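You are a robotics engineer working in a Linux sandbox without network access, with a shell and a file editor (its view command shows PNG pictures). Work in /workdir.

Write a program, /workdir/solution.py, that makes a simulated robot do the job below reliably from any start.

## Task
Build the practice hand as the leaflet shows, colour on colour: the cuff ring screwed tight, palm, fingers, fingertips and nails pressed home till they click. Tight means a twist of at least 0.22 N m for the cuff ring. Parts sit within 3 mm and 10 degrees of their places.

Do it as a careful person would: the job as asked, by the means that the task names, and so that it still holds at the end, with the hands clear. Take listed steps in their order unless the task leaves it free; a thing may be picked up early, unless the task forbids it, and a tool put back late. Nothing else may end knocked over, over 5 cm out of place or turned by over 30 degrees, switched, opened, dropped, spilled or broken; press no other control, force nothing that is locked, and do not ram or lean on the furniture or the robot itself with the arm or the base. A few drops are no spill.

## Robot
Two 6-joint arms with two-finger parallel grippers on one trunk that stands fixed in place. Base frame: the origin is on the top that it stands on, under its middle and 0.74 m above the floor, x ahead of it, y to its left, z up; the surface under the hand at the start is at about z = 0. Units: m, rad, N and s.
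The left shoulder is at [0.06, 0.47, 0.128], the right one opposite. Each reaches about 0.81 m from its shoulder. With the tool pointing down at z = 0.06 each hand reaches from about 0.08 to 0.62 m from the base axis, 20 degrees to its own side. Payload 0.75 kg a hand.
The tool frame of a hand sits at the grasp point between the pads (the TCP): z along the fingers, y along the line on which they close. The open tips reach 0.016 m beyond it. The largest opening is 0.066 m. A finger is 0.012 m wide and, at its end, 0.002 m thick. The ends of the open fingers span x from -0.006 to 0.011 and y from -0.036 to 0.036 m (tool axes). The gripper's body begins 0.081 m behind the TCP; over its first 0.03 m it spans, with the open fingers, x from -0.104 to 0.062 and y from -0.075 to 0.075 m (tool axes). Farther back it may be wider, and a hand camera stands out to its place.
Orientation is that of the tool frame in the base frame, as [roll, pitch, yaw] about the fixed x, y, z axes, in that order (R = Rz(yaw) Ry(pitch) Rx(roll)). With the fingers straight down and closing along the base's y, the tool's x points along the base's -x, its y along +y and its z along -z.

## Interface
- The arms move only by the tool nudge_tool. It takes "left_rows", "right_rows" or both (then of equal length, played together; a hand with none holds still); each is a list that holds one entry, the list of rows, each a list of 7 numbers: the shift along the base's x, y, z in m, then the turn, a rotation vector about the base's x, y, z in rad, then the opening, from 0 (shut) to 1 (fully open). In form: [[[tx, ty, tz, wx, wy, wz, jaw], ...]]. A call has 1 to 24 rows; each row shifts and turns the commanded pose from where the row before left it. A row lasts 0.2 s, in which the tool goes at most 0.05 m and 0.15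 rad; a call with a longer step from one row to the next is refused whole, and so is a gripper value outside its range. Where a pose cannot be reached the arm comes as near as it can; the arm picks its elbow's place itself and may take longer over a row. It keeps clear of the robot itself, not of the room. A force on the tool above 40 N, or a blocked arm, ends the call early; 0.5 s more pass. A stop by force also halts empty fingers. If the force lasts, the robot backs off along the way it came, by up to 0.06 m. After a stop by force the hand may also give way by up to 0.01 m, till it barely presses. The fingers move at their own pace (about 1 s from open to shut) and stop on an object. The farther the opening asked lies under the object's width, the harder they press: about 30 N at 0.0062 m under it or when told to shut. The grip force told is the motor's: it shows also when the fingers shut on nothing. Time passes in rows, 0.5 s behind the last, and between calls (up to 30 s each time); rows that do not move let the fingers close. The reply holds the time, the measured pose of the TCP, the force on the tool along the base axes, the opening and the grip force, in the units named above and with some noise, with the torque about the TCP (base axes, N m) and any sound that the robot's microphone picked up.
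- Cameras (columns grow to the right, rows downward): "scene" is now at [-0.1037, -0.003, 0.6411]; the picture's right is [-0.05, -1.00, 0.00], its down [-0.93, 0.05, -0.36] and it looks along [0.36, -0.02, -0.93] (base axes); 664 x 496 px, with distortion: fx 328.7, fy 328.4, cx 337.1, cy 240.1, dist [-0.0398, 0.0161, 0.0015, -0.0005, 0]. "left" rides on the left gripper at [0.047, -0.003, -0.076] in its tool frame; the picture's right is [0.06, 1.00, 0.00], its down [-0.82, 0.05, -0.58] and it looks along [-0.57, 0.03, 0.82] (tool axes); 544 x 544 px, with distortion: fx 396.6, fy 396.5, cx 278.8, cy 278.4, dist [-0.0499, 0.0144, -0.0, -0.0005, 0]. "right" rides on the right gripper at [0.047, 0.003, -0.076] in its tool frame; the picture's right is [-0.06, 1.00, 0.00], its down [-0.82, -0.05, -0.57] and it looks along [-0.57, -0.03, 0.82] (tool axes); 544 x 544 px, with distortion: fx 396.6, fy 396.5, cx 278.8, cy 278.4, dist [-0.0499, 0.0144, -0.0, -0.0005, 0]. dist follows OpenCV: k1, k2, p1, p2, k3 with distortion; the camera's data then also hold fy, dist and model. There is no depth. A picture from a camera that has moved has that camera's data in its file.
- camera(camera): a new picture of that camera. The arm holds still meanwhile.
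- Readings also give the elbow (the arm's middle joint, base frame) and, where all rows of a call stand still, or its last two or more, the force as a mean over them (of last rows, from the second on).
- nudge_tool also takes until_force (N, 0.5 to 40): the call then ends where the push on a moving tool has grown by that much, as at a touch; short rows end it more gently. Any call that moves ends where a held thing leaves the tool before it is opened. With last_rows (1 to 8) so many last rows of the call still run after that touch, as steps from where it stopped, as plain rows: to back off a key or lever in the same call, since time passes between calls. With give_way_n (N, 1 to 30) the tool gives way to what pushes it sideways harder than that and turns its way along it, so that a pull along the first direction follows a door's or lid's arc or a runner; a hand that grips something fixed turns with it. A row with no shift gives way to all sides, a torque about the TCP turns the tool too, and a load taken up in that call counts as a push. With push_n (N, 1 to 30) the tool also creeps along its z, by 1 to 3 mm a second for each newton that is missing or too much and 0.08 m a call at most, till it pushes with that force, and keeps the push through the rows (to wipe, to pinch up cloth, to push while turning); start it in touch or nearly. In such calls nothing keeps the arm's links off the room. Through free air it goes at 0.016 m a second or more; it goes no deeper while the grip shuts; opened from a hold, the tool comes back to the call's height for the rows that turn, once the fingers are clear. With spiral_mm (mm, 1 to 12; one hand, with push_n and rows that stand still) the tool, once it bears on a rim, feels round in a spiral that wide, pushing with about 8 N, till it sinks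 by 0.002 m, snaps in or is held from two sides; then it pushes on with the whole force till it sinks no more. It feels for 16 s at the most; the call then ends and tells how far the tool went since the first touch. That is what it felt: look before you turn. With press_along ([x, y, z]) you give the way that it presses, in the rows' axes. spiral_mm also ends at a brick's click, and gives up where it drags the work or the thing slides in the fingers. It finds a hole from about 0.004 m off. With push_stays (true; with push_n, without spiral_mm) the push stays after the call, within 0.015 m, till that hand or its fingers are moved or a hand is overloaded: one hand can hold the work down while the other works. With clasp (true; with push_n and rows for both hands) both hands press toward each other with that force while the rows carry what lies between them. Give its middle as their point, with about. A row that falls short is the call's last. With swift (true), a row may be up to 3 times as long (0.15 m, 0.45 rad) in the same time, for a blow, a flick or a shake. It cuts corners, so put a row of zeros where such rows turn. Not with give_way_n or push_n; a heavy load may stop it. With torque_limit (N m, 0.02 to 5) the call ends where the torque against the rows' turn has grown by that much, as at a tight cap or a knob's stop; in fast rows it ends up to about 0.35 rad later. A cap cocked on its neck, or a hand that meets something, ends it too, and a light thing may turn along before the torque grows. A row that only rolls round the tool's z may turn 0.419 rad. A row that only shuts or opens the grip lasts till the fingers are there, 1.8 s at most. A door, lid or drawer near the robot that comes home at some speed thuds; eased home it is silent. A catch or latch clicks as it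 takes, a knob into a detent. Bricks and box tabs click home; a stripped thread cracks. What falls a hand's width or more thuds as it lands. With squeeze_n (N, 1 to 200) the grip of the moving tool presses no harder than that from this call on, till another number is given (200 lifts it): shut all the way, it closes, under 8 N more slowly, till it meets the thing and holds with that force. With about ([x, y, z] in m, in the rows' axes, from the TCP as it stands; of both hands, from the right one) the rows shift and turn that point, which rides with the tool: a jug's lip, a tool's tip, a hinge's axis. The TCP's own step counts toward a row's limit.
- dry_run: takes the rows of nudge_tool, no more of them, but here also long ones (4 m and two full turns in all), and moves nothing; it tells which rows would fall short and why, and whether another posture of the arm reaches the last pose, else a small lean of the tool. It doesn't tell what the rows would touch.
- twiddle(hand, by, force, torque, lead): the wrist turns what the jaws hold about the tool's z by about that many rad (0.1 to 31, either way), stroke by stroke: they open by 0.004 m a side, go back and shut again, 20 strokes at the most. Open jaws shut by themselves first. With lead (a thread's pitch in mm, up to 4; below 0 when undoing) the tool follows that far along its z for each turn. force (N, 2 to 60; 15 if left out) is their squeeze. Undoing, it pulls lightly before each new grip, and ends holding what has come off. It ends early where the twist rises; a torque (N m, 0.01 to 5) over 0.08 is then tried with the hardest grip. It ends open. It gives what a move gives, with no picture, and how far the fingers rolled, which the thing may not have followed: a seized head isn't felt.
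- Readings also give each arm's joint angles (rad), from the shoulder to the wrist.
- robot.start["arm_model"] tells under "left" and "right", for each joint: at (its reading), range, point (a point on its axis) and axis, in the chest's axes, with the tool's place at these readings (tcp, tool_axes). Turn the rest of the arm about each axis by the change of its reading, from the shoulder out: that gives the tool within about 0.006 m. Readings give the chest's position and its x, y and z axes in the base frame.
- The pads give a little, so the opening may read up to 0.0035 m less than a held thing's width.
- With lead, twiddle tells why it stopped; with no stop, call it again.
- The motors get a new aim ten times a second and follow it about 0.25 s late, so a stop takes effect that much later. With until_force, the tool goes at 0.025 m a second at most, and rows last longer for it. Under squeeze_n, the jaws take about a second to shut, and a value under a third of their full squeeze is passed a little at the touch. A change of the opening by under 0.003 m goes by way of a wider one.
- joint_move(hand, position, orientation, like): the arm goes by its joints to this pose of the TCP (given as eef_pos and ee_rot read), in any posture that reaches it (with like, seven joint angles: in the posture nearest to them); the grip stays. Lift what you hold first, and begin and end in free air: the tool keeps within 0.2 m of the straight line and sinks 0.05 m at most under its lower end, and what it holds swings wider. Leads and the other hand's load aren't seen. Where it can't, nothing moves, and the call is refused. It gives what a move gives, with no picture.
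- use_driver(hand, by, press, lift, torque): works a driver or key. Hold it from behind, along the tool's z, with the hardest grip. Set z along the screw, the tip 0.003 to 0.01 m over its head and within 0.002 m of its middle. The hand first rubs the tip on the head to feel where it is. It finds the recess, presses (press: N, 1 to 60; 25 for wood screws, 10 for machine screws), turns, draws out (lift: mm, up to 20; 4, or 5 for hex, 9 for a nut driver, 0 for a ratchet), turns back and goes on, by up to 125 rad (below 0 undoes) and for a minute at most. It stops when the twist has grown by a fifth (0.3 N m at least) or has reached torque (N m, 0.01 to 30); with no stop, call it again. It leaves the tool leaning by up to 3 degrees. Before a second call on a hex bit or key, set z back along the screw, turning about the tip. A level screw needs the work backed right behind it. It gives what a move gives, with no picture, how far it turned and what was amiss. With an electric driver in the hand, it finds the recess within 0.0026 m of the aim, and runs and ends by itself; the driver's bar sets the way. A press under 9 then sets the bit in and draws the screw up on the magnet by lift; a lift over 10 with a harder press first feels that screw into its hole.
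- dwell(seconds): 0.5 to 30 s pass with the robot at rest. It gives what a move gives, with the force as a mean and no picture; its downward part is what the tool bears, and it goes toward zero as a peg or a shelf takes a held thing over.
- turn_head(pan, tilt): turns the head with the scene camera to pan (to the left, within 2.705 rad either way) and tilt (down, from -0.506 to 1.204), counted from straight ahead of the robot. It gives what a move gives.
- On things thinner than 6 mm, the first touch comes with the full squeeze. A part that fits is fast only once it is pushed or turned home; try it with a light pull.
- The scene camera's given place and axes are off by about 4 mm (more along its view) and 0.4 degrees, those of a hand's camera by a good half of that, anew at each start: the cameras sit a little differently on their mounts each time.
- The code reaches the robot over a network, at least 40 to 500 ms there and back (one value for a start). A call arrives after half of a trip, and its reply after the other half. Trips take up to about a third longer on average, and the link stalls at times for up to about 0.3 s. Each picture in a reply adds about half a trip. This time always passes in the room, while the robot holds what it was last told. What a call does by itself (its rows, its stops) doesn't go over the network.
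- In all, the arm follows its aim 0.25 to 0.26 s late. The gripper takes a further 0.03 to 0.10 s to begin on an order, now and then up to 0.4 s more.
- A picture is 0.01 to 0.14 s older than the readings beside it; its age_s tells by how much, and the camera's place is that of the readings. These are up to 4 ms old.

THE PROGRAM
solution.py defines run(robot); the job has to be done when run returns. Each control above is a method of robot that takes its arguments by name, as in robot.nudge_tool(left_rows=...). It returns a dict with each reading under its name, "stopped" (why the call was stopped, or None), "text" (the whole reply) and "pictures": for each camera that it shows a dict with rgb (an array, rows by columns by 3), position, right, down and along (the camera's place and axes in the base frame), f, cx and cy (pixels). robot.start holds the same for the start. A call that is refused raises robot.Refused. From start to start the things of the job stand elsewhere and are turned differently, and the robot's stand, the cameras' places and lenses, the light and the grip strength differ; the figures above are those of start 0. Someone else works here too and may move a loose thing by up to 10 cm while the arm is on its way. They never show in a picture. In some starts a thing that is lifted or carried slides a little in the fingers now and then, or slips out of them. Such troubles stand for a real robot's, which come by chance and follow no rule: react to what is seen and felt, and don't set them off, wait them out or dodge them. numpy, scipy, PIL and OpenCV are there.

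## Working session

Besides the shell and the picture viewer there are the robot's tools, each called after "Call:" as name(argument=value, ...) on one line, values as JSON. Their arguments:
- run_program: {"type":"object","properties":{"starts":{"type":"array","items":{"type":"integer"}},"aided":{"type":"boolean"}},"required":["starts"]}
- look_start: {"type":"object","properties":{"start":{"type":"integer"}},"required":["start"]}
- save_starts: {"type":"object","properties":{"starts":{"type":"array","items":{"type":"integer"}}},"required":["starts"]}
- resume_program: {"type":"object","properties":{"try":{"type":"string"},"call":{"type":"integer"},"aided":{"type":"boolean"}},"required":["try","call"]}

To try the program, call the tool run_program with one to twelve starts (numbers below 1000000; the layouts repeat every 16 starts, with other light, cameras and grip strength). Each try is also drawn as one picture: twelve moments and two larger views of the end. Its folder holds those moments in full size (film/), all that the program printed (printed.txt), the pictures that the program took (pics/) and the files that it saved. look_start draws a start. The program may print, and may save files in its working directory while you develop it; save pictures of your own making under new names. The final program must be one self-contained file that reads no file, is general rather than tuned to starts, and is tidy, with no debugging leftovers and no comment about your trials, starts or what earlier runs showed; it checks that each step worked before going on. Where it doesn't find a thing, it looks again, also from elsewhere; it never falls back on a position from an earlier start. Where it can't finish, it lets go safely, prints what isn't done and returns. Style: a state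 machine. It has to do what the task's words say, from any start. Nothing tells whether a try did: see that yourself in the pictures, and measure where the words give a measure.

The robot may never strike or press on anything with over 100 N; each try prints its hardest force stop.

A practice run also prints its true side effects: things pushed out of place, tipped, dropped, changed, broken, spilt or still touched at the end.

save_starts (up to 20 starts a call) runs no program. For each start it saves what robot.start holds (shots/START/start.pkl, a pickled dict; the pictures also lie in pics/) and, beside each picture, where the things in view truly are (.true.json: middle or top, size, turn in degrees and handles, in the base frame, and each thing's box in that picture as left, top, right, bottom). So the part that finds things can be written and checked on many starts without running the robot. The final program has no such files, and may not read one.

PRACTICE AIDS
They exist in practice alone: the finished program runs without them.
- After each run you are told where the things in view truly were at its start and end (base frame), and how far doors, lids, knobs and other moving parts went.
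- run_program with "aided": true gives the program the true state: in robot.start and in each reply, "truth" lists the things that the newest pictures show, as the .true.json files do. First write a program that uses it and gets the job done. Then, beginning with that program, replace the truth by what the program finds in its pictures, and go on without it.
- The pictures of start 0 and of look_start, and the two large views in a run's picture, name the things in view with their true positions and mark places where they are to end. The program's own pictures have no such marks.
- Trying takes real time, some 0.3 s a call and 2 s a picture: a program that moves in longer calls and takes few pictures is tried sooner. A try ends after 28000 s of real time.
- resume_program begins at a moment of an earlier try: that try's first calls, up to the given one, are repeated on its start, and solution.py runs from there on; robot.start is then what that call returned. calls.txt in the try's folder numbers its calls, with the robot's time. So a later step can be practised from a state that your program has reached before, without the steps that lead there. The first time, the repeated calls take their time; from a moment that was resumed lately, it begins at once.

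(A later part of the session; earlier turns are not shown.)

```bash
cd /workdir && cat src/g_plan.py
```

```text
# ---------------------------------------------------------------- choosing holds, order and places

ENTRY = dict(wrist=0.012, ring=0.056, palm=0.013, finger=0.009, tip=0.009, nail=0.0064)  # length of the way in
HOVER = 0.011           # the height over the way in from which a part is aimed
PAD_MIDDLE = 0.0024
EYE = (0.047, 0.0, -0.076)      # about where a hand's camera sits in the tool's frame
BEARINGS = np.arange(36) * 10 * DEG
ROLL_HEIGHT = dict(base=0.0315, ring=0.0385)     # of the grasp point while the hand turns these

Hold = namedtuple("Hold", "pose width gape")
Move = namedtuple("Move", "cost arm hold on goal final")     # the goal is given on that thing, or on the table


def kind_of(name):
    return name.rpartition(" ")[2]


def relay_cost(name):
    """What it costs to set a part down and take it anew; a nail has to find a narrow slot for that."""
    return 7.0 if kind_of(name) == "nail" else 4.0


def earlier_than(name):
    return PARTS[:PARTS.index(next(step for step in STEPS if name in step)[0])]


def leaning(bearing, lean):
    """The tool pointing down, then leant toward the bearing; the camera is below it for a lean above 0."""
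    return rot_z(bearing) @ rot_y(-lean) @ DOWN


def hold_at(point, turn, depth):
    return pose(np.asarray(point) - turn @ (PAD_MIDDLE, 0, depth), turn)


def back_off(T, distance):
    """Away from the work: half up, half back along the fingers."""
    way = UP - T[..., :3, 2]
    return shifted(T, distance * way / norm(way)[..., None])


def grips_of(name):
    """Rows of: grip point, width, depth in the jaws (all mm), bearings allowed, and {lean: cost}.
    The steep holds are for parts that lie; the square ones only for dragging those into the open."""
    kind, flat, edge, round_ = kind_of(name), (0, 18), (9, 27), range(36)
    upright = {-15: 1.2, 0: 0.4, 12: 0.05, 24: 0, 35: 0.3, 45: 0.9}
    steep, square = {-68: 2.0, -60: 2.2, 50: 2.0, 55: 1.8, 60: 1.8, 66: 2.2}, {-90: 3.0, 78: 3.0, 90: 3.0, 105: 3.3}
    if kind == "wrist":
        return [((0, 0, 27), 33, 6, flat, {0: 0.1, 12: 0, 24: 0.2, 35: 0.6, **steep, **square}),
                ((0, 0, 27), 40, 6, (7, 8, 9, 10, 11, 25, 26, 27, 28, 29), {12: 2.5, **steep, **square})]
    if kind == "ring":
        return [((0, 0, 9), 57.6, 9.5, round_, {0: 0, 15: 1, 30: 1.5})]
    if kind == "palm":
        return [((2, 0, 78), 24, 6, flat, {-15: 0.8, 0: 0, 12: 0.05, 24: 0.3, 35: 0.8}),
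                ((-9, -2, 103), 56.4, 11, edge, {**steep, 74: 2.4}),
                ((0.5, 0, 4), 43, 11, edge, {90: 3.0, 105: 3.0})]
    size = DIM[name]
    if kind == "finger":
        return [((0, 0, 18), 2 * size[0], 8, round_, upright),
                ((0.9 * size[2], 0, size[3] - 7), 2 * size[1], 11, round_, {**steep, **square})]
    if kind == "tip":
        return [((0, 0, 17), 2 * size[1], 8, round_, upright),
                ((0, 0, size[2] - 4), 2 * size[1], 11, round_, {**steep, **square})]
    return [((0, 1.5 - size[1], 26.5), 3, 8, flat, {-24: 7, -12: 6, 0: 3, 8: 0.5, 16: 0, 24: 0, 32: 0.3, 40: 1.2}),
            ((0, -1.6, 19.5), 0.92 * size[0], 17, edge, {-62: 7, -55: 7, 50: 4.5, 56: 4, 62: 4, 68: 4.5, -90: 4.5, 90: 4})]


class Holds:
    """The ways to hold a part: the tool's poses in the part's frame."""

    def __init__(self, name):
        rows = [(point, width, depth, bearings, lean, cost)
                for point, width, depth, bearings, leans in grips_of(name) for lean, cost in leans.items()]
        self.all_round = np.array([hold_at(np.array(point) * MM, leaning(BEARINGS, lean * DEG), depth * MM)
                                   for point, _, depth, _, lean, _ in rows])
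        self.row, self.bearing = np.array([(r, b) for r, row in enumerate(rows) for b in row[3]]).T
        self.poses = self.all_round[self.row, self.bearing]
        self.row_width = np.array([row[1] for row in rows]) * MM
        self.width = self.row_width[self.row]
        self.lean, self.cost = np.array([row[4:] for row in rows], float)[self.row].T
        if kind_of(name) == "finger":       # jaws that close along a finger's bend tilt it
            self.cost = self.cost + 0.6 * np.abs(DIM[name][2] * np.sin(BEARINGS[self.bearing]))
        self.poor_view = np.select([np.abs(self.lean) > 75, self.lean >= 50, self.lean < -50], [np.inf, 4, 1.5], 0)

    def __getitem__(self, k):
        return Hold(self.poses[k], self.width[k], gape(self.width[k]))


holds_of = lru_cache(None)(Holds)


def gape(width):
    return np.minimum(width + 0.015, OPENING)


def loosened(width):
    return np.minimum(width + 0.008, OPENING)


def way_to_take(T):
    return [T, back_off(T, 0.025), back_off(T, 0.055), shifted(T, 0.03 * UP)]


def way_to_seat(T, kind):
    above = shifted(T, (ENTRY[kind] + HOVER) * UP)
    return [T, above, back_off(above, 0.02), back_off(T, 0.035)]


@lru_cache(None)
def goal_of(name):
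    """A part's place in the base's frame."""
    if name == "base":
        return np.eye(4)
    parent, T = seat_of(name)
    return goal_of(parent) @ T


@lru_cache(None)
def crowding(name, other):
    """The room that each hold on a part leaves to another part of the hand, on the way to its seat."""
    holds = holds_of(name)
    if other == seat_of(name)[0] and kind_of(name) == "nail":
        return np.full(len(holds.poses), PLENTY)
    blocks = Obstacles(blocks_of(shape_of(other), goal_of(other)))
    return np.min([blocks.hand_room(T, [holds.width, loosened(holds.width)])
                   for T in way_to_seat(goal_of(name) @ holds.poses, kind_of(name))[::3]], 0)


@lru_cache(None)
def hiding(name, other):
    """What it costs each hold on a part that another part of the hand hides it while it is aimed."""
    target = goal_of(name)[:3, 3] + HOVER * UP
    eyes = carry(shifted(goal_of(name) @ holds_of(name).poses, (ENTRY[kind_of(name)] + HOVER) * UP), [EYE])[:, 0]
    sights = np.linspace(target, eyes, 20, axis=1)[:, 1:]
    blocks = Obstacles(blocks_of(shape_of(other), goal_of(other)))
    return 2.5 * (blocks.room(sights, 0.001) < 0) * (other != seat_of(name)[0])


def over_axis(arm, point, roll=0.0):
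    """The tool pointing down with the last joint's axis through this point."""
    turn = leaning(heading(point - arm.shoulder) - roll, 0)
    return pose(point + turn @ (arm.flange[:3, 3] * (1, 1, 0)), turn)


class Planner:
    """Costs are arrays over arms and holds; an infinite one rules a way out."""

    def __init__(self, world):
        self.world, self.failures = world, []

    def space(self, arm, gone, more=()):
        return Space(self.world, arm, [thing for thing in self.world.things.values() if thing.name in gone], more)

    def grudge(self, name, arm):
        """What speaks against each hold on the part, because one like it has failed."""
        poses = holds_of(name).poses
        return sum(2.5 * np.exp(-((poses - move.hold.pose)[:, :3, :3] ** 2).sum((1, 2)) / 0.3)
                   for failed, move in self.failures if failed == name and move.arm is arm)

    def taking(self, thing, gone=(), more=()):
        holds, costs = holds_of(thing.name), []
        T = thing.place @ holds.poses
        downward = T[:, 2, 2] < -np.cos(50 * DEG) if tilt_of(thing.place) > 1 else np.ones(len(T), bool)
        for arm in self.world.arms:
            cost, width = np.full(len(T), np.inf), holds.width[downward]
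            space = self.space(arm, [thing.name, *gone], more)
            cost[downward] = space.strain(way_to_take(T[downward]), [width, gape(width)])
            costs.append(cost + holds.cost + self.grudge(thing.name, arm))
        return np.array(costs)

    @staticmethod
    def reaching(name, base, spaces, wanted):
        """The cost of bringing a part to its seat, with the wanted holds."""
        holds = holds_of(name)
        wanted = wanted & np.isfinite(holds.poor_view)
        costs, width = np.full((2, len(wanted)), np.inf), holds.width[wanted]
        way = way_to_seat(base @ goal_of(name) @ holds.poses[wanted], kind_of(name))
        for cost, space in zip(costs, spaces):
            cost[wanted] = space.strain(way, [width, loosened(width)]) if wanted.any() else np.inf
        return costs + holds.poor_view

    @staticmethod
    def any_spin(name, costs):
        """The ring may go on turned any way: for each hold, the cheapest one that differs only by a spin."""
        holds, best = holds_of(name), np.indices(costs.shape)[1]
        for row in np.unique(holds.row) if name == "ring" else ():
            alike = np.flatnonzero(holds.row == row)
            best[:, alike] = alike[costs[:, alike].argmin(1), None]
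        return np.take_along_axis(costs, best, 1), best

    def seating(self, thing):
        parent = seat_of(thing.name)[0]
        spaces = [self.space(arm, [thing.name] + [parent] * (thing.kind == "nail")) for arm in self.world.arms]
        hidden = np.max([hiding(thing.name, other) for other in [parent, *filter(self.world.is_seated, PARTS)]
                         if other != thing.name], 0)
        return hidden + self.reaching(thing.name, self.world["base"].place, spaces, crowding(thing.name, parent) > TIGHTEST)

    def rolling(self, name, base):
        """The arm that can turn the base or the ring farthest at one go, and the ends of its stroke."""
        strokes = [(arm, self.space(arm, ["base", "wrist", "ring"]).free_roll(
            over_axis(arm, base[:3, 3] * (1, 1, 0) + ROLL_HEIGHT[name] * UP))) for arm in self.world.arms]
        return max(((arm, ends) for arm, ends in strokes if ends is not None), default=None,
                   key=lambda stroke: np.ptp(stroke[1][:, 5]) + min(leeway(stroke[1].mean(0)), 0.3) - 0.3 * is_parked(stroke[0]))

    def stances(self, thing):
        """Places to stand a part, and the turns that it may have at each."""
        if thing.kind != "nail":
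            return self.free_spots(thing, norm(thing.shape.points[:, :2]).max()), np.ones(36, bool)
        nails = [t.place[:3, 3] for t in self.world.things.values() if t.kind == "nail" and t is not thing]
        slots = [self.world["nail board"].place @ slot_of(k) for k in range(5)]
        return [T for T in slots if all(norm(nail - T[:3, 3]) > 0.03 for nail in nails)], np.arange(36) % 18 == 0

    def free_spots(self, thing, radius):
        world = self.world
        others = [t for t in world.things.values() if t is not thing]
        grid = np.array([(x, y, 0.012) for x in np.arange(0.05, 0.46, 0.015) for y in np.arange(-0.36, 0.37, 0.015)])
        grid = grid[[cv2.pointPolygonTest(world.table, (x, y), True) > 0.01 for x, y, _ in grid]]
        blocks = furniture(world)[1:] + world.strangers + [b for t in others for b in blocks_of(t.shape, t.place)]
        room = Obstacles(blocks).room(grid[:, None], radius, 0.05)
        spots, merit = [], np.where(room > 0.012, room - 0.03 * np.abs(grid[:, 1]), -1)
        while merit.max() > -1 and len(spots) < 20:
            spots.append(grid[merit.argmax()] * (1, 1, 0))
            merit[norm(grid - spots[-1]) < 0.06] = -1
        return [pose(spot) for spot in spots]

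    def standing(self, thing, spots, turns):
        """The cost of holding the part at each stance, over arms, holds, spots and turns."""
        holds = holds_of(thing.name)
        around = (holds.bearing[:, None] + np.arange(36)) % 36
        wanted = np.zeros(holds.all_round.shape[:2], bool)
        usable = np.isfinite(holds.poor_view)
        wanted[holds.row[usable, None], around[usable][:, turns]] = True
        T = np.array(spots)[:, None] @ holds.all_round[wanted]
        width = holds.row_width[np.nonzero(wanted)[0]]
        costs = np.full((2, len(spots)) + wanted.shape, np.inf)
        for cost, arm in zip(costs, self.world.arms):
            space = self.space(arm, [thing.name] + ["nail board"] * (thing.kind == "nail"))
            cost[:, wanted] = space.strain(way_to_take(T)[::2], [gape(width)])
        return np.where(turns, costs[:, :, holds.row[:, None], around], np.inf).transpose(0, 2, 1, 3)

    def holding(self, thing, move):
        """In place of the cost of taking a part: the hold that it is in, which costs nothing."""
        costs = np.full((2, len(holds_of(thing.name).poses)), np.inf)
        unlike = ((holds_of(thing.name).poses - inv(thing.T))[:, :3] * (1, 1, 1, 10)) ** 2
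        costs[self.world.arms.index(move.arm), unlike.sum((1, 2)).argmin()] = 0
        return costs

    def dragging(self, thing, taking, onward):
        """A lying part that no hand can stand up where it is, is first laid down somewhere better."""
        world, holds, middle = self.world, holds_of(thing.name), thing.shape.middle
        spots = self.free_spots(thing, norm(thing.shape.high - middle))[:20 if thing.kind == "nail" else 8]
        if not spots:
            return Move(np.inf, *[None] * 5)
        turns = rot_z(BEARINGS[::3]) @ thing.place[:3, :3]
        lows = (thing.shape.points @ turns[0, 2]).min()
        lies = np.concatenate([pose(spot[:3, 3] - turns @ middle * (1, 1, 0) - lows * UP, turns) for spot in spots])
        downward = np.flatnonzero((thing.place @ holds.poses)[:, 2, 2] < -np.cos(50 * DEG))
        costs = np.full((2, len(lies), len(holds.poses)), np.inf)
        for cost, arm in zip(costs, world.arms):
            cost[:, downward] = self.space(arm, [thing.name]).strain(
                way_to_take(lies[:, None] @ holds.poses[downward])[::2], [gape(holds.width[downward])])
        costs = relay_cost(thing.name) + taking[:, None] + costs + (costs + (holds.cost + onward)[:, None]).min((0, 2))[:, None]
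        a, lie, k = np.unravel_index(costs.argmin(), costs.shape)
        return Move(costs.min(), world.arms[a], holds[k], None, lies[lie], False)

    def move(self, thing, taking, direct=True):
        """The next thing to do with a part: which arm holds it how, and whether it must be set down first."""
        world, holds, price = self.world, holds_of(thing.name), relay_cost(thing.name)
        seating, alike = self.any_spin(thing.name, self.seating(thing))
        onward, relay = seating, np.full(seating.shape + (1, 1), np.inf)
        if not direct or (taking + seating).min() > price + taking.min() + seating.min():
            spots, turns = self.stances(thing)
            standing = self.standing(thing, spots, turns) if spots else relay
            for _ in range(2):
                relay = price + standing + np.minimum((standing + (holds.cost + onward)[..., None, None]).min((0, 1)), 100)
                onward = np.minimum(seating, relay.min((2, 3)))
        if not direct:
            onward, seating = relay.min((2, 3)), seating + np.inf
        a, k = np.unravel_index((taking + onward).argmin(), taking.shape)
        cost, arm = taking[a, k] + onward[a, k], world.arms[a]
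        if cost > 20 and tilt_of(thing.place) > 1:
            drag = self.dragging(thing, taking, onward)
            if drag.cost < cost:
                return drag
        if onward[a, k] == seating[a, k]:
            parent, T = seat_of(thing.name)
            return Move(cost, arm, holds[k], world[parent], T @ holds.poses[alike[a, k]] @ inv(holds.poses[k]), True)
        spot, turn = np.unravel_index(relay[a, k].argmin(), relay.shape[2:])
        T = spots[spot] @ pose(turn=rot_z(BEARINGS[turn]))
        on = world["nail board"] if thing.kind == "nail" else None
        return Move(cost, arm, holds[k], on, T if on is None else inv(on.place) @ T, False)

    def pressing(self, thing):
        """The move that takes hold of a part where it is seated."""
        holds, costs = holds_of(thing.name), self.seating(thing)
        a, k = np.unravel_index((costs + holds.cost).argmin(), costs.shape)
        return Move(costs[a, k], self.world.arms[a], holds[k], thing.on, seat_of(thing.name)[1], True)

    def fetching(self, name, base=None):
        """The cost of getting a part into each hold, with a rough price for going by way of the table.
        With the base's pose, the hand as it is built by then stands in the way."""
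        if name not in self.world.things:
            return np.tile(holds_of(name).cost, (2, 1))
        built = [] if base is None else [block for part in earlier_than(name)
                                         for block in blocks_of(shape_of(part), base @ goal_of(part))]
        taking = self.taking(self.world[name], earlier_than(name), built)
        detour = np.minimum(taking.min(1), 8) + relay_cost(name) + 1
        detour = detour[:, None] + 30 * np.isinf(taking).all(1)[:, None] if kind_of(name) == "nail" else detour.min()
        return np.minimum(taking, detour + holds_of(name).cost)

    def order(self, names, base, fetching):
        """The cost and the order of one step's parts, found by taking the hand apart again."""
        step = next(step for step in STEPS if names[0] in step)
        there = ["base"] + earlier_than(names[0]) + [name for name in step if name not in names]
        spaces = [self.space(arm, PARTS + ["base"]) for arm in self.world.arms]

        def bother(name, before):
            others = there + [other for other in before if other != name]
            return (pinch(np.min([crowding(name, other) for other in others], 0))
                    + np.max([hiding(name, other) for other in others], 0))

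        ways = {name: fetching[name] + self.any_spin(name, self.reaching(name, base, spaces, bother(name, []) < np.inf))[0]
                for name in names}

        def cost(name, before):
            return min((ways[name] + bother(name, before)).min(), 100)

        left, order, total = list(names), [], 0.0
        while left:
            last = min(left, key=lambda name: cost(name, left) - cost(name, []))
            total += cost(last, left)
            left.remove(last)
            order.insert(0, last)
        return total, order

    def place_for_base(self):
        """How the base should be turned for all that is to come; it is shifted only where turning does not do."""
        world, now = self.world, self.world["base"].place
        fetching, turns = {name: self.fetching(name) for name in PARTS}, wrap(np.arange(24) * 15 * DEG)

        def cost(base):
            stroke = self.rolling("ring", base)
            fetching.update({name: self.fetching(name, base) for name in STEPS[-1]})
            return ((100 if stroke is None else 6 / np.ptp(stroke[1][:, 5]))
                    + sum(self.order(step, base, fetching)[0] for step in STEPS))

        def best_at(spot):
            poses = pose(spot, rot_z(turns) @ now[:3, :3])
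            costs = np.array([cost(base) for base in poses])
            brink = np.clip(np.maximum(np.roll(costs, 1), np.roll(costs, -1)) - costs, 0, 15)
            costs += 0.3 * brink + 0.7 * (turns != 0) + np.abs(turns) / 4
            return costs.min(), poses[costs.argmin()]

        least, best = best_at(now[:3, 3])
        if least < 60:
            return best
        blocks = furniture(world)[1:] + world.strangers + [
            b for t in world.things.values() if t.name != "base" for b in blocks_of(t.shape, t.place)]
        spots = world.base_home + 0.036 * np.array([level(a) for a in np.arange(8) * 45 * DEG])
        room = Obstacles(blocks).room(np.linspace(now[:3, 3], spots, 4, axis=1)[:, 1:] + 0.008 * UP, DIM["base"][0] * MM)
        spot = min([now[:3, 3], *spots[room > 0.01]], key=lambda spot: cost(pose(spot, best[:3, :3])))
        return min((least, best), best_at(spot), key=lambda option: option[0])[1]
```

```bash
cd /workdir && cat src/k_work.py
```

```text
# ---------------------------------------------------------------- handling the parts

PUSH = 2.5              # N, one step of pressing
PUSHES = dict(wrist=1, ring=1, palm=8, finger=6, tip=6, nail=9)     # the most steps that a part gets
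EMPTY = 0.0005          # the most that jaws shut on nothing read
REST = 1.5              # N, left on a clicked part so that the hand does not pull it off again
FEELERS = (0, 0, 0, 1.3, -1.3, 2.5, -2.5)      # mm off the aim along the line of sight, try by try
NAIL_FEELERS = ((0, 0.4), (0, 1.2), (0, -0.4), (1.3, 0.4), (-1.3, 0.4), (0, 2.1), (0, -1.2), (0, 0.4))  # in the slot's frame
RING_REST = 0.004       # how much higher the ring lies before it is screwed
UNSCREWED = np.array([0.0007, 0.0007, 0.001, 1.2 * DEG, 1.2 * DEG, 1 * DEG])
PITCH = 0.002
WIND_UP = 4.5 * DEG     # how far the wrist winds up before the base follows
TIGHT = 0.36            # N m over what the turning hand's own friction reads


class Lost(Trouble):
    """A thing does not show where it should."""

    def __init__(self, thing):
        super().__init__(f"the {thing.name} is not where it was")
        self.thing = thing


def find_again(world, arm, things, spread):
    """A look at the things, the first of which may have been shifted meanwhile.
    A nail seen edge-on hardly shows; then what it stands in has to do."""
    view, first = arm.picture(), things[0]
    for share in (0.4, 1.5):
        world.belief.loosen(first.chain()[-1], spread * share)
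        if world.look(view, things) or first.kind == "nail" and first.on and world.look(view, [first.on]):
            return view
    raise Lost(first)


class Handling:
    """One arm takes one part to its goal."""

    def __init__(self, world, thing, move):
        self.world, self.thing, self.move, self.arm, self.aborted = world, thing, move, move.arm, False
        self.nail = thing.kind == "nail"
        self.prick_ears()

    # taking

    def grasp_pose(self):
        return self.thing.place @ self.move.hold.pose

    def approach(self):
        """Brings the open jaws before the part. False if it is turned otherwise than thought."""
        world, arm, thing = self.world, self.arm, self.thing
        take_turn(world, arm)
        arm.sync()
        travel(world, arm, arm.joints_at(back_off(self.grasp_pose(), 0.055)), self.move.hold.gape / OPENING)
        before, spread = thing.place, resting_spread(thing.chain()[-1].T)
        recheck(world, find_again(world, arm, [thing], spread), thing, spread)
        return norm(gap(thing.place, before) * np.repeat((1 / 0.015, 1 / (12 * DEG)), 3)) < 1

    def grasp(self):
        world, arm, thing = self.world, self.arm, self.thing
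        arm.go(back_off(self.grasp_pose(), 0.025))
        find_again(world, arm, [thing], resting_spread(thing.chain()[-1].T) / 4)
        for distance in (0.012, 0.004):
            arm.go(back_off(self.grasp_pose(), distance), pace=0.4)
        if not arm.settle(self.grasp_pose(), PADS, 0.001, 4):
            raise Lost(thing)
        if self.nail and thing.on is None:
            self.touch_ground()
        arm.grip(0)
        if not max(self.move.hold.width - 0.006, EMPTY) < arm.width < self.move.hold.width + 0.004:
            raise Lost(thing)
        T = inv(arm.T) @ thing.place
        T = shifted(T, (0, -(T @ self.move.hold.pose)[1, 3], 0))
        world.put(thing.name, T, about_pads(T, PINCHED if self.nail else GRIPPED), arm)
        arm.held = thing

    def touch_ground(self):
        """A nail lies so flat that the jaws' ends must rest on what it lies on."""
        arm, T = self.arm, self.grasp_pose()
        for _ in range(3):
            height = arm.T[2, 3]
            arm.go(shifted(T, (height - T[2, 3] - 0.004) * UP), pace=0.1, free=False)
            if height - arm.T[2, 3] < 0.002:
                break

    def lift(self):
        """False if the part turns out to be held otherwise than planned."""
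        arm, start = self.arm, self.arm.T
        for height in (0.008, 0.03):
            arm.go(shifted(start, height * UP), pace=0.3, free=height > 0.01)
        self.see_held(arm.picture())
        return norm(gap(inv(self.thing.T), self.move.hold.pose)[3:]) < 10 * DEG

    def see_held(self, view):
        """Measures how the part sits in the jaws, where it may have slid. False if the jaws hide it."""
        world, thing = self.world, self.thing
        if self.arm.width < EMPTY:
            raise Lost(thing)
        slid = slid_pose(world, view, thing)
        if slid is None:
            world.belief.loosen(thing, about_pads(thing.T, CREPT))
        else:
            world.put(thing.name, slid, about_pads(slid, 1.5 * GRIPPED), self.arm)
        shows = world.look(view, [thing], alone=True)
        if not shows and not self.nail:
            raise Lost(thing)
        return shows

    # putting

    @property
    def goal(self):
        return self.move.goal if self.move.on is None else self.move.on.place @ self.move.goal

    @property
    def entry(self):
        return 0.0 if self.move.on is None else ENTRY[self.thing.kind]

    @property
    def bottom(self):
        return RING_REST * (self.thing.kind == "ring" and self.move.final)

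    @property
    def clicks(self):
        return self.move.final and self.thing.name in CLICKING

    @property
    def error(self):
        return self.thing.place[:3, 3] - self.goal[:3, 3]

    def prick_ears(self):
        self.held_before, self.owed_before = self.world.ears.holding, max(self.world.clicks_owed, 0)

    @property
    def heard(self):
        return self.clicks * (self.world.ears.holding - self.held_before)

    @property
    def clicked(self):
        """While another part still owes its click, one click alone does not tell."""
        return self.heard > self.owed_before

    def tool_at(self, height, aside=0):
        return shifted(self.goal, height * UP + aside) @ inv(self.thing.T)

    def carry(self):
        """Brings the part over its goal, high enough to touch nothing before it has looked."""
        world, arm = self.world, self.arm
        for _ in range(3):
            heights = self.entry + HOVER + np.arange(0.01, 0.07, 0.01)
            q = arm.joints_at(np.array([self.tool_at(height) for height in heights]))
            room = Space(world, arm, load=self.thing).room_at(np.nan_to_num(q), [arm.width])
            merit = np.where(leeway(q) > 0, np.minimum(room, 0.009) - 0.02 * heights, -1)
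            travel(world, arm, q[merit.argmax()] if merit.max() > -1 else arm.joints_at(self.tool_at(self.entry + HOVER)))
            self.aim(STANDING / 3)
            if norm(self.error[:2]) < 0.015 and norm(gap(self.thing.place, self.goal)[3:]) < 12 * DEG:
                break
        while self.error[2] > self.entry + HOVER + 0.02:
            arm.go(self.tool_at(self.error[2] - 0.015))

    def aim(self, spread):
        """Looks at the held part together with the nearest thing that shows of what it goes on."""
        world, view = self.world, self.arm.picture()
        held = [self.thing] * self.see_held(view)
        if self.move.on is None:
            return
        chain = self.move.on.chain()
        for share in (1, 3):
            world.belief.loosen(chain[-1], spread * share)
            if any(world.look(view, held + [landmark], alone=True) for landmark in chain):
                return
        raise Lost(self.move.on)

    def lower(self, bottom, aside=0):
        """Goes down in short steps, till the part is there or does not follow."""
        stride = 0.004 if self.nail and not self.move.final else 0.006
        while not self.clicked and self.error[2] > bottom + 0.001:
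            before = self.error[2]
            self.arm.go(self.tool_at(max(before - stride, bottom - 0.002), aside), pace=0.1, free=False)
            if before - self.error[2] < 0.001:
                break

    def feelers(self):
        """How far off its aim the part is brought down, try by try."""
        if self.nail:
            return MM * np.array(NAIL_FEELERS) @ self.goal[:3, :2].T
        return MM * np.outer(FEELERS, level(heading(self.goal[:3, 3] - (self.arm.T @ self.arm.eye)[:3, 3])))

    def insert(self):
        """Finds the way into the seat; where the part lands on the rim, it is lifted and aimed anew."""
        world, arm, thing, entry = self.world, self.arm, self.thing, self.entry
        deep = min(entry - 0.0018, self.bottom + 0.008) if self.move.final else 0.0028
        for aside in self.feelers():
            arm.go(self.tool_at(entry + HOVER, -0.0015 * self.nail * self.goal[:3, 1]))
            self.aim(STANDING / 30)
            arm.go(self.tool_at(entry + 0.006, aside), pace=0.3)
            self.prick_ears()
            arm.settle(self.tool_at(entry + 0.0025, aside), thing.T[:3, 3], 0.0007, 5)
            self.lower(self.bottom, aside)
            if self.nail and self.clicks and self.error[2] > 0.003:
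                self.press(2)
            if self.clicked or self.error[2] < deep:
                if not self.move.final or self.press_home():
                    return
            elif abs(self.error[2] - entry) < 0.002:
                world.touch(thing, self.move.on, self.error[2] - entry, 0.0004)
            if not self.draw_out():
                return
        raise Trouble(f"the {thing.name} does not go in")

    def press(self, pushes):
        """Presses down harder and harder. The soft wrist would shove the part aside; that is taken back as it shows."""
        arm, after_click = self.arm, 0
        point = PADS if self.nail else self.thing.T[:3, 3]
        start = carry(arm.T, point)
        for _ in range(pushes):
            drift, after_click = (carry(arm.T, point) - start)[:2], after_click + (self.heard > 0)
            if self.clicked or after_click > 3 or norm(drift) > 0.006:
                break
            arm.push(carry(arm.T, point), -PUSH * UP, -drift)

    def press_home(self):
        """Presses on the part, and thereby on all that is under it. Whether it is all the way in."""
        self.press(PUSHES[self.thing.kind])
        return self.clicked or self.error[2] < self.bottom + 0.003 and (self.heard > 0 or not self.clicks)

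    def draw_out(self):
        """Lifts the part straight up, till it is clear of its seat. False if it has clicked home meanwhile."""
        self.arm.relax()
        for _ in range(int(self.entry / 0.005) + 4):
            if self.error[2] > self.entry + 0.004:
                return True
            if self.clicked:
                return False
            self.arm.go(shifted(self.arm.T, 0.007 * UP), pace=0.3, free=False)
        raise Trouble(f"the {self.thing.name} is stuck")

    def set_down(self):
        self.arm.go(self.tool_at(0.008), pace=0.4)
        self.lower(-0.004)

    def let_go(self):
        """Leaves the part where it is meant to be, and looks whether it stays."""
        world, arm, thing, move = self.world, self.arm, self.thing, self.move
        pops = world.ears.pops
        arm.relax(REST * self.clicks)
        if world.ears.pops > pops:
            self.prick_ears()
            self.press_home()
        if move.on is None:
            world.put(thing.name, shifted(move.goal, self.error * (1, 1, 0)), resting_spread(move.goal) / 2)
        else:
            spread = SEATED if self.heard > 0 else UNCLICKED if self.clicks else UNSCREWED if self.bottom else IN_SLOT
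            world.put(thing.name, shifted(move.goal, self.bottom * UP), spread, move.on)
        arm.held, start = None, arm.T
        arm.grip(loosened(move.hold.width))
        for distance in (0.012, 0.035):
            arm.go(back_off(start, distance), pace=0.4)
        find_again(world, arm, [thing], STANDING / 3)

    # when it goes wrong

    def still_holds(self):
        self.arm.grip(0)
        return self.arm.width > max(self.move.hold.width - 0.008, EMPTY)

    def abort(self):
        """Gets the part clear of its goal, to be set down elsewhere. False if it is home after all."""
        self.aborted = True
        return norm(self.error[:2]) > 0.01 or self.draw_out()

    def abandon(self):
        """Lowers the part onto whatever is under it and lets go; where it then is has to be found out."""
        world, arm = self.world, self.arm
        try:
            for _ in range(30 * self.still_holds()):
                height = arm.T[2, 3]
                arm.go(shifted(arm.T, -0.009 * UP), pace=0.3, free=False)
                if height - arm.T[2, 3] < 0.003:
                    break
        except Trouble:
            arm.relax()
        arm.held = None
        world.forget(self.thing)


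class Turning:
    """The upright hand turns the base or the ring with its last joint, stroke by stroke."""

    def __init__(self, world, planner):
        self.world, self.planner, self.arm, self.twists = world, planner, None, [0.1]

    def take_hold(self, name, angle):
        """Grips for a turn by the angle (clockwise). Gives how much of it there is room for."""
        world, base = self.world, self.world["base"]
        stroke = self.planner.rolling(name, base.place)
        if stroke is None:
            raise Unreachable(f"no hand has room to turn the {name}")
        arm, (least, most) = stroke[0], stroke[1][:, 5]
        self.arm, angle = arm, np.clip(angle, least - most, most - least)
        first = np.clip(0, least + abs(angle) / 2, most - abs(angle) / 2) - angle / 2

        def tool_at(height):
            return over_axis(arm, base.place[:3, 3] * (1, 1, 0) + (ROLL_HEIGHT[name] + height) * UP, first)

        take_turn(world, arm)
        travel(world, arm, arm.joints_at(tool_at(0.055)), 1.0)
        for height, spread in ((0.03, STANDING), (0.012, STANDING / 5)):
            find_again(world, arm, [base], spread)
            arm.go(tool_at(height))
        arm.go(tool_at(0.004), pace=0.3)
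        if not arm.settle(tool_at(0), PADS, 0.0008, 4):
            raise Lost(world[name])
        arm.grip(0)
        if abs(arm.width - 2 * MM * (DIM["base"][2] if name == "base" else DIM["ring"][0])) > 0.004:
            raise Lost(world[name])
        return angle

    def release(self):
        arm = self.arm
        arm.relax()
        arm.grip(OPENING)
        arm.go(shifted(arm.T, 0.015 * UP), pace=0.4)
        arm.go(shifted(arm.T, 0.04 * UP))

    def move_base(self, goal):
        """One stroke toward the goal, with the base gripped by its boss."""
        world, base = self.world, self.world["base"]
        turn = gap(base.place, goal)[5]
        angle = self.take_hold("base", turn + WIND_UP * np.sign(turn))
        arm, grip = self.arm, inv(self.arm.T) @ base.place
        arm.roll(angle, pace=0.5)
        for _ in range(16):
            step = (goal - arm.T @ grip)[:3, 3] * (1, 1, 0)
            if norm(step) < 0.012:
                break
            arm.push(arm.T[:3, 3], 2 * step / norm(step))
        turn = rot_z(WIND_UP * np.sign(angle) - angle) @ base.place[:3, :3]
        world.put("base", pose((arm.T @ grip)[:3, 3] * (1, 1, 0), turn), STANDING * (0.5, 0.5, 1, 1, 1, 3))
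        self.release()
        if not recheck(world, arm.picture(), base, STANDING)[0]:
            raise Lost(base)

    def screw(self, angle):
        """One stroke on the ring. Gives how far it has turned, and whether it is tight."""
        angle = self.take_hold("ring", angle)
        arm, start, tight = self.arm, self.arm.q[5], False
        if angle < 0:
            arm.roll(angle, PITCH * angle / (2 * np.pi), pace=0.5)
        arm.push(arm.T[:3, 3], -PUSH * UP)
        for _ in range(15):
            more = min(start + angle - arm.q[5], 0.8)
            if tight or more < 0.1:
                break
            if arm.roll(more, PITCH * more / (2 * np.pi), pace=0.5, torque_limit=0.15):
                self.twists.append(arm.torque[2])
            else:
                tight = self.tighten(start + angle)
        turned = arm.q[5] - start
        self.release()
        return turned, tight

    def tighten(self, end):
        """Creeps on. True once the twist is high enough, or stays up while the jaws slip."""
        arm, twists = self.arm, []
        arm.relax()
        arm.push(arm.T[:3, 3], -2 * PUSH * UP)
        while len(twists) < 14 and arm.q[5] < end:
            arm.roll(2.5 * DEG)
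            twists.append(arm.torque[2] - np.median(self.twists))
            if len(twists) > 2 and min(twists[-2:]) > TIGHT:
                return True
            if len(twists) > 4 and max(twists[-3:]) < 0.1:
                return False
        return len(twists) > 8 and np.median(twists[-6:]) > 0.7 * TIGHT
```

```bash
cd /workdir && cat src/l_job.py src/j_survey.py
```

```text
# ---------------------------------------------------------------- the state machine

State = Enum("State", "READY SURVEY CHOOSE TURN_BASE SCREW APPROACH GRASP CARRY PUT PRESS LET_GO RECOVER INSPECT FINISH END")
PATIENCE = 14           # setbacks that one step may have
HOPELESS = 90           # the cost from which a move leads nowhere


class Job:
    """Each state is a method that gives the next state. Trouble in any of them leads to RECOVER."""

    def __init__(self, robot):
        self.world = World(robot)
        self.surveyor, self.planner = Survey(self.world), Planner(self.world)
        self.turning, self.handling = Turning(self.world, self.planner), None
        self.task, self.setbacks, self.doubted = "finding the parts", Counter(), []
        self.base_goal, self.strokes, self.screwed, self.tight = None, 0, 0.0, False
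        self.pressed, self.last, self.owed = Counter(), None, 0

    def run(self):
        state = State.READY
        while state is not State.END:
            try:
                state = getattr(self, state.name.lower())()
            except (Trouble, self.world.robot.Refused) as trouble:
                state = self.set_back(trouble, state)

    def set_back(self, trouble, state):
        print(f"{self.task}: {trouble}")
        self.setbacks[self.task] += 1
        if isinstance(trouble, Lost):
            self.doubted.append(trouble.thing)
        if self.handling:
            self.planner.failures.append((self.handling.thing.name, self.handling.move))
        if self.setbacks[self.task] > PATIENCE + 3:
            return State.END if state is State.FINISH else State.FINISH
        return State.RECOVER

    def ready(self):
        for arm in self.world.arms:
            self.world.find_jaws(arm)
            arm.sync()
        self.world.strangers = [(pose([0.3, 0, 0.06]), (0.25, 0.36, 0.06), 0)]
        return State.SURVEY

    def survey(self):
        self.surveyor.run(self.doubted)
        self.doubted = []
        return State.CHOOSE

    def choose(self):
        world, planner, self.handling = self.world, self.planner, None
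        if not world.is_seated("ring"):
            self.screwed, self.tight = 0.0, False
        elif not self.tight:
            return State.SCREW
        if world.clicks_owed > self.owed and world.is_seated(self.last) and self.pressed[self.last] < 2:
            return State.PRESS
        self.owed = max(world.clicks_owed, 0)
        names = next(filter(None, ([name for name in step if not world.is_seated(name)] for step in STEPS)), None)
        if names is None:
            return State.INSPECT if self.owed else State.FINISH
        if names == ["wrist"] and self.base_is_amiss():
            return State.TURN_BASE
        found = [name for name in names if name in world.things]
        if not found:
            self.task = f"finding the {names[0]}"
            self.setbacks[self.task] += 3
            return State.SURVEY if self.setbacks[self.task] < PATIENCE else State.FINISH
        options, base = [], world["base"].place
        for name in planner.order(names, base, {name: planner.fetching(name, base) for name in names})[1]:
            if name in found and all(move.cost > 12 for _, move in options):
                options.append((name, planner.move(world[name], planner.taking(world[name]))))
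        name, move = min(options, key=lambda option: option[1].cost)
        self.task = f"the {name}"
        if move.cost > HOPELESS:
            self.doubted.append(world[name])
            self.setbacks[self.task] += 2
            raise Unreachable("no hand can bring it to its place")
        self.handling = Handling(world, world[name], move)
        return State.APPROACH

    def base_is_amiss(self):
        """Whether the base should first be turned so that the hands reach all its places well."""
        world = self.world
        if self.base_goal is None or norm((self.base_goal - world["base"].place)[:3, 3]) > 0.05:
            self.base_goal = self.planner.place_for_base()
        step = gap(self.base_goal, world["base"].place)
        return self.strokes < 6 and (abs(step[5]) > 8 * DEG or norm(step[:3]) > 0.02)

    def turn_base(self):
        self.task, self.strokes = "the base", self.strokes + 1
        self.turning.move_base(self.base_goal)
        return State.CHOOSE

    def screw(self):
        world, self.task = self.world, "the ring"
        turned, tight = self.turning.screw(2 * np.pi)
        self.screwed += turned
        if tight and self.screwed < 1.2 * np.pi:
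            self.screwed += self.turning.screw(-self.screwed - 0.5)[0]
            raise Trouble("it went on askew")
        if not tight and self.screwed > 10 * np.pi:
            self.screwed = 0.0
            raise Lost(world["ring"])
        rest = 0 if tight else max(RING_REST - PITCH * self.screwed / (2 * np.pi), 0)
        world.put("ring", shifted(seat_of("ring")[1], rest * UP), UNSCREWED, world["base"])
        if tight:
            self.tight = True
            world.put("wrist", seat_of("wrist")[1], SEATED * (2, 2, 1, 1, 1, 4), world["base"])
            find_again(world, self.turning.arm, [world["ring"], world["wrist"]], STANDING)
        return State.CHOOSE

    def approach(self):
        if self.handling.approach():
            return State.GRASP
        self.setbacks[self.task] += 0.5
        return State.CHOOSE if self.setbacks[self.task] < PATIENCE else State.FINISH

    def grasp(self):
        self.handling.grasp()
        if not self.handling.lift():
            self.plan_anew(direct=True)
        return State.CARRY

    def plan_anew(self, direct):
        handling = self.handling
        move = self.planner.move(handling.thing, self.planner.holding(handling.thing, handling.move), direct)
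        if np.isinf(move.cost):
            raise Unreachable("there is no place for it")
        handling.move = move

    def carry(self):
        self.handling.carry()
        return State.PUT

    def put(self):
        if self.handling.move.on is None:
            self.handling.set_down()
        else:
            self.handling.insert()
        return State.LET_GO

    def press(self):
        """A click is missing: the last part is pressed again, and with it all that carries it."""
        self.task = f"the {self.last}"
        self.pressed[self.last] += 1
        move = self.planner.pressing(self.world[self.last])
        if move.cost > HOPELESS:
            return State.CHOOSE
        handling = self.handling = Handling(self.world, self.world[self.last], move)
        handling.approach()
        handling.grasp()
        handling.prick_ears()
        handling.lower(0)
        handling.press_home()
        return State.LET_GO

    def let_go(self):
        handling = self.handling
        if handling.move.final:
            self.last = handling.thing.name
        else:
            self.setbacks[self.task] += 1
        handling.let_go()
        return State.CHOOSE if self.setbacks[self.task] < PATIENCE else State.FINISH

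    def recover(self):
        """Puts down what is still held, frees the hands and takes stock."""
        world, handling = self.world, self.handling
        if handling and handling.arm.held:
            if handling.still_holds() and not handling.aborted:
                if not handling.abort():
                    return State.LET_GO
                self.plan_anew(direct=False)
                return State.CARRY
            handling.abandon()
        self.handling = None
        for arm in world.arms:
            withdraw(world, arm)
        return State.SURVEY if self.setbacks[self.task] < PATIENCE else State.FINISH

    def inspect(self):
        """All is put on, but a click is missing: either something has come off, or it needs pressing."""
        self.task, self.last = "the last look", min(STEPS[-1], key=lambda name: self.pressed[name])
        if self.pressed[self.last] >= 2:
            return State.FINISH
        if not self.surveyor.confirm(self.world[self.last]):
            self.doubted += self.world[self.last].chain()
            raise Trouble("something has come off")
        return State.PRESS

    def finish(self):
        undone = [name for name in PARTS if not self.world.is_seated(name)]
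        undone += ["screwing the ring tight"] * (not self.tight) + ["a part has not clicked"] * (self.world.clicks_owed > 0)
        print("Not done: " + ", ".join(undone) if undone else "The hand is built.")
        self.task = "clearing the hands"
        self.setbacks[self.task] += 2 * PATIENCE
        if self.handling and self.handling.arm.held:
            self.handling.abandon()
        for arm in self.world.arms:
            withdraw(self.world, arm)
            park(self.world, arm)
        return State.END


def run(robot):
    Job(robot).run()
# ---------------------------------------------------------------- surveying the table

SURE = 0.75             # the score from which a part counts as recognised
ROUGHLY = np.array([0.011, 0.011, 0.0002, 0.15 * DEG, 0.15 * DEG, 3 * DEG])
IN_SLOT = np.array([0.0003, 0.0003, 0.0002, 1.5 * DEG, 1 * DEG, 2 * DEG])


def laid(T, z):
    """T stood upright at this height."""
    return pose([T[0, 3], T[1, 3], z], rot_z(heading(T[:3, 0])))


def resting_spread(T):
    return STANDING if tilt_of(T) < 0.2 else LYING


class Survey:
    """The scene camera shows where something stands; a hand's camera then tells what it is."""

    def __init__(self, world):
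        self.world, self.glances = world, []

    def missing(self, but=()):
        return [name for name in PARTS if name not in self.world.things and kind_of(name) not in but]

    def glance(self, point, distance, shun=(), **options):
        """A close look, from another side than the last looks at that spot."""
        before = [bearing for spot, bearing in self.glances if norm(spot - point) < 0.025][-2:]
        view = look_at(self.world, point, distance, shun=[*before, *shun], **options)
        self.glances.append((point, heading(view.T[:3, 2])))
        return view

    def overview(self):
        """The scene camera's picture, with the arms out of its way."""
        for arm in sorted(self.world.arms, key=lambda arm: -abs(arm.T[1, 3])):
            park(self.world, arm)
        return self.world.head.picture()

    def run(self, doubted=()):
        """Things may be moved meanwhile, so it goes on till a new overview shows nothing new."""
        if self.world.table is None:
            self.lay_out()
        for again in range(4):
            scene = self.overview()
            if self.check(scene, () if again else doubted) and not self.missing():
                break
            self.find_nails()
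            self.follow_up(lambda: self.blobs(scene))
            if again == 1:
                self.search_hand()
            if again == 2:
                self.sweep()
        self.blobs(scene)

    def lay_out(self):
        """Finds the boards, the leaflet and the base. Both arms then agree with the scene camera on the base."""
        world = self.world
        seen = self.place_boards(self.overview(), ROUGHLY)
        found = self.find_base(seen)
        scene = self.overview()
        if not found or norm(self.slabs(scene)["base"][:3, 3] - seen[:3, 3]) > 0.007:
            world.forget(world["base"])
            for arm in world.arms:
                arm.unlearn()
            raise Trouble("the base is not where the scene camera showed it")
        world.head.T = shifted(world.head.T, world["base"].place[:3, 3] - seen[:3, 3])
        self.place_boards(scene, STANDING)
        slots = carry(world["nail board"].place, [slot_of(k)[:3, 3] for k in range(5)])
        self.follow_up(lambda: [blob for blob in self.blobs(scene) if blob.size > 0.04
                                or norm(slots - blob.point).min() > 0.03], ("nail",))
        self.align(scene)
        self.find_nails()

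    def place_boards(self, scene, spread):
        T, score = find_leaflet(scene)
        if score > 0.5:
            self.world.put("leaflet", T, spread)
        slabs = self.slabs(scene)
        for name in ("nail board", "finger board"):
            self.world.put(name, slabs[name], spread)
        self.blobs(scene)
        return slabs["base"]

    def slabs(self, scene):
        first, second, base = (T for T, _ in find_slabs(scene, self.world))
        return dict(zip(("nail board", "finger board", "base"), (*tell_boards(scene, (first, second)), base)))

    def align(self, scene):
        """Corrects the scene camera by the things now known, and notes how far the table surely reaches."""
        world = self.world
        bodies = [Body(thing.shape, thing.place) for thing in world.things.values() if thing.name in PARTS + ["base"]]
        fit(scene, bodies, [world.head], covariance([0.005] * 3 + [0.5 * DEG] * 3), (5, 4, 3, 2, 2))
        self.place_boards(scene, STANDING / 2)
        corners = [point for thing in world.things.values() for point in carry(thing.place, thing.shape.points)
                   if point[2] < 0.015] + [arm.shoulder + (0.1, 0, 0) for arm in world.arms]
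        world.table = cv2.convexHull(np.array(corners, np.float32)[:, :2].copy())

    def check(self, scene, doubted):
        """Looks again at whatever does not seem to be where it was. True if nothing has moved."""
        world, slabs, calm = self.world, self.slabs(scene), True
        moved = [name for name, T in slabs.items() if norm(T[:3, 3] - world[name].place[:3, 3]) > 0.012]
        for name in set(moved) - {"base"}:
            world.put(name, slabs[name], ROUGHLY)
        self.blobs(scene)
        if ("base" in moved or world["base"] in doubted) and not self.confirm(world["base"]):
            if not self.find_base(pose(slabs["base"][:3, 3], world["base"].place[:3, :3])):
                raise Trouble("the base is not to be seen")
            return False
        things = list(world.things.values())
        drawing, colourful = Drawing(scene, things), traits(scene.rgb)[1] > 0.16
        owner = np.where(np.isin(drawing.stuff, (WHITE, ANY)), -1, drawing.body)[drawing.ranks]
        for k, thing in enumerate(things):
            faded = (owner == k).sum() > 20 and colourful[owner == k].mean() < 0.4
            if thing.name in PARTS and thing in world.things.values() and (faded or thing in doubted) and not world.is_fast(thing):
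                if not self.confirm(thing):
                    world.forget(thing)
                    calm = False
        return calm

    def confirm(self, thing):
        """Whether a close look shows the thing at about its place."""
        world = self.world
        for _ in range(3):
            view = self.glance(thing.middle, viewing_distance(thing), leave_out=world.riders(thing))
            world.belief.loosen(thing.chain()[-1], STANDING / 2)
            if recheck(world, view, thing, STANDING)[0] and (thing.kind == "nail" or thing.match > thing.least_match + 0.08):
                return True
        return False

    def find_base(self, T):
        world = self.world
        found = self.find_turn(world.put("base", T, ROUGHLY * (1, 1, 1, 1, 1, 4)), [[arm] for arm in world.arms], 0)
        world.base_home = world["base"].place[:3, 3]
        return found

    def find_turn(self, thing, arms=(), agreed=1):
        """Looks at an upright thing from one side after another, till two looks agree on how it is turned."""
        world = self.world
        for chosen in [*arms] + [world.arms] * 4:
            try:
                view = self.glance(thing.middle, viewing_distance(thing), arms=chosen, leave_out=world.riders(thing))
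            except Unreachable:
                continue
            world.belief.loosen(thing, STANDING * (0.2, 0.2, 0, 0, 0, 2))
            shows, as_thought = recheck(world, view, thing, STANDING)
            agreed = shows * (agreed * as_thought + 1)
            if agreed == 2:
                return True
        return False

    def blobs(self, view):
        """The colourful patches that nothing known explains. Until they are known they are kept clear of."""
        world = self.world
        blobs = find_blobs(view, [thing for thing in world.things.values() if thing.name in PARTS + ["leaflet"]])
        known = Obstacles([post(0, 0, 0.01, 0, 0.01)] + [block for thing in world.things.values() if thing.name in PARTS
                                                        for block in blocks_of(thing.shape, thing.place)])
        world.strangers = [post(*blob.point[:2], *((0.025, 0, 0.06) if blob.length < 0.075 else (0.07, 0, 0.115)))
                           for blob in blobs if self.missing() or known.room(blob.point[None, None], 0, 0.05)[0] > 0.03]
        return blobs

    def follow_up(self, blobs_now, but=()):
        """Examines the blobs, the nearest first and each at most twice, till no part is missing."""
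        examined = []
        while self.missing(but):
            def effort(blob):
                tries = sum(norm(point - blob.point) < 0.015 for point in examined)
                return tries + min(norm(blob.point - arm.T[:3, 3]) + 0.3 * is_parked(arm) for arm in self.world.arms)

            blob = min(blobs_now(), key=effort, default=None)
            if blob is None or effort(blob) >= 2:
                return
            examined.append(blob.point)
            try:
                self.examine(blob)
            except Unreachable:
                continue

    def examine(self, seen):
        world = self.world
        view = self.glance(seen.point + UP * 0.25 * max(seen.length - 0.05, 0), np.clip(2.2 * seen.length, 0.15, 0.24))
        world.look(view)
        around = world.backdrop(view)
        blobs = [blob for blob in find_blobs(view, [body for body in around if body.shape.stuff[0] != DARK])
                 if norm(blob.point - seen.point) < 0.04 + blob.size]
        for blob in sorted(blobs, key=lambda blob: norm(blob.point - seen.point) - blob.size)[:2]:
            guess = recognise(world, view, around, blob, self.missing())
            if guess and guess.score > SURE and self.note(view, guess):
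                return

    def note(self, view, guess):
        world, upright = self.world, tilt_of(guess.T) < 0.2
        T = laid(guess.T, ground_under(world, guess.T[:3, 3])) if upright else guess.T
        grounds = [ground_under(world, T[:3, 3] + 0.015 * level(a)) for a in SPINS]
        thing = world.put(guess.name, T, resting_spread(T) + np.eye(6)[2] * 0.6 * np.ptp(grounds))
        if not recheck(world, view, thing, resting_spread(T))[0]:
            world.forget(thing)
            return False
        if upright and thing.kind == "tip":
            self.find_turn(thing)
        return True

    def find_nails(self):
        """Looks which nail stands in each slot of the board."""
        world, board = self.world, self.world["nail board"]
        for k in [2, 1, 0, 3, 4] * 2:
            names = [name for name in self.missing() if kind_of(name) == "nail"]
            if not names or any(norm(nail.T[:3, 3] - slot_of(k)[:3, 3]) < 0.01 for nail in world.riders(board)):
                continue
            point, along = carry(board.place @ slot_of(k), (0, 0, 0.015)), heading(board.place[:3, 0])
            view = self.glance(point, 0.15, shun=(along, along + np.pi))
            around, best = world.backdrop(view), (0.9 * SURE, None, None)
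            for name in names:
                for T in slot_of(k) @ pose(turn=rot_z(np.array([0, np.pi]))):
                    nail = Body(shape_of(name, ("tab",)), board.place @ T)
                    shift, _ = slide(view, around + [nail], [nail], 60)
                    moved = shifted(nail.T, view.on_plane(view.project(point) + shift, point[2])[0] - point)
                    guess = try_poses(view, around, name, [moved], nail.shape)[0]
                    score = guess.score - (norm(guess.T[:3, 3] - nail.T[:3, 3]) / 0.04) ** 2
                    best = max(best, (score, name, T), key=lambda entry: entry[0])
            if best[1]:
                nail = world.put(best[1], best[2], IN_SLOT, board)
                world.belief.loosen(board, STANDING / 3)
                if not world.look(view, [nail]):
                    world.forget(nail)

    def search_hand(self):
        """Looks whether a missing part sits at its place on the hand after all."""
        world = self.world
        for name in self.missing():
            parent, T = seat_of(name)
            if all(map(world.is_seated, earlier_than(name))):
                ghosts, thing = dict(world.ghosts), world.put(name, T, UNCLICKED, world[parent])
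                if not self.confirm(thing):
                    world.forget(thing)
                    world.ghosts = ghosts

    def sweep(self):
        """Searches with the hands' cameras where the scene camera does not see."""
        world = self.world
        for y in (0.0, -0.16, -0.32, 0.16, 0.32):
            for x in (0.1, 0.24, 0.38):
                if not self.missing():
                    return
                try:
                    view = self.glance(np.array([x, y, 0.0]), 0.27)
                except Unreachable:
                    continue
                known = [body for body in world.backdrop(view) if body.shape.stuff[0] != DARK]
                blobs = [blob for blob in find_blobs(view, known) if norm(blob.point[:2] - (x, y)) < 0.14]
                self.follow_up(lambda: blobs)


def viewing_distance(thing):
    return np.clip(2.2 * (thing.shape.high - thing.shape.low).max(), 0.14, 0.22)
```

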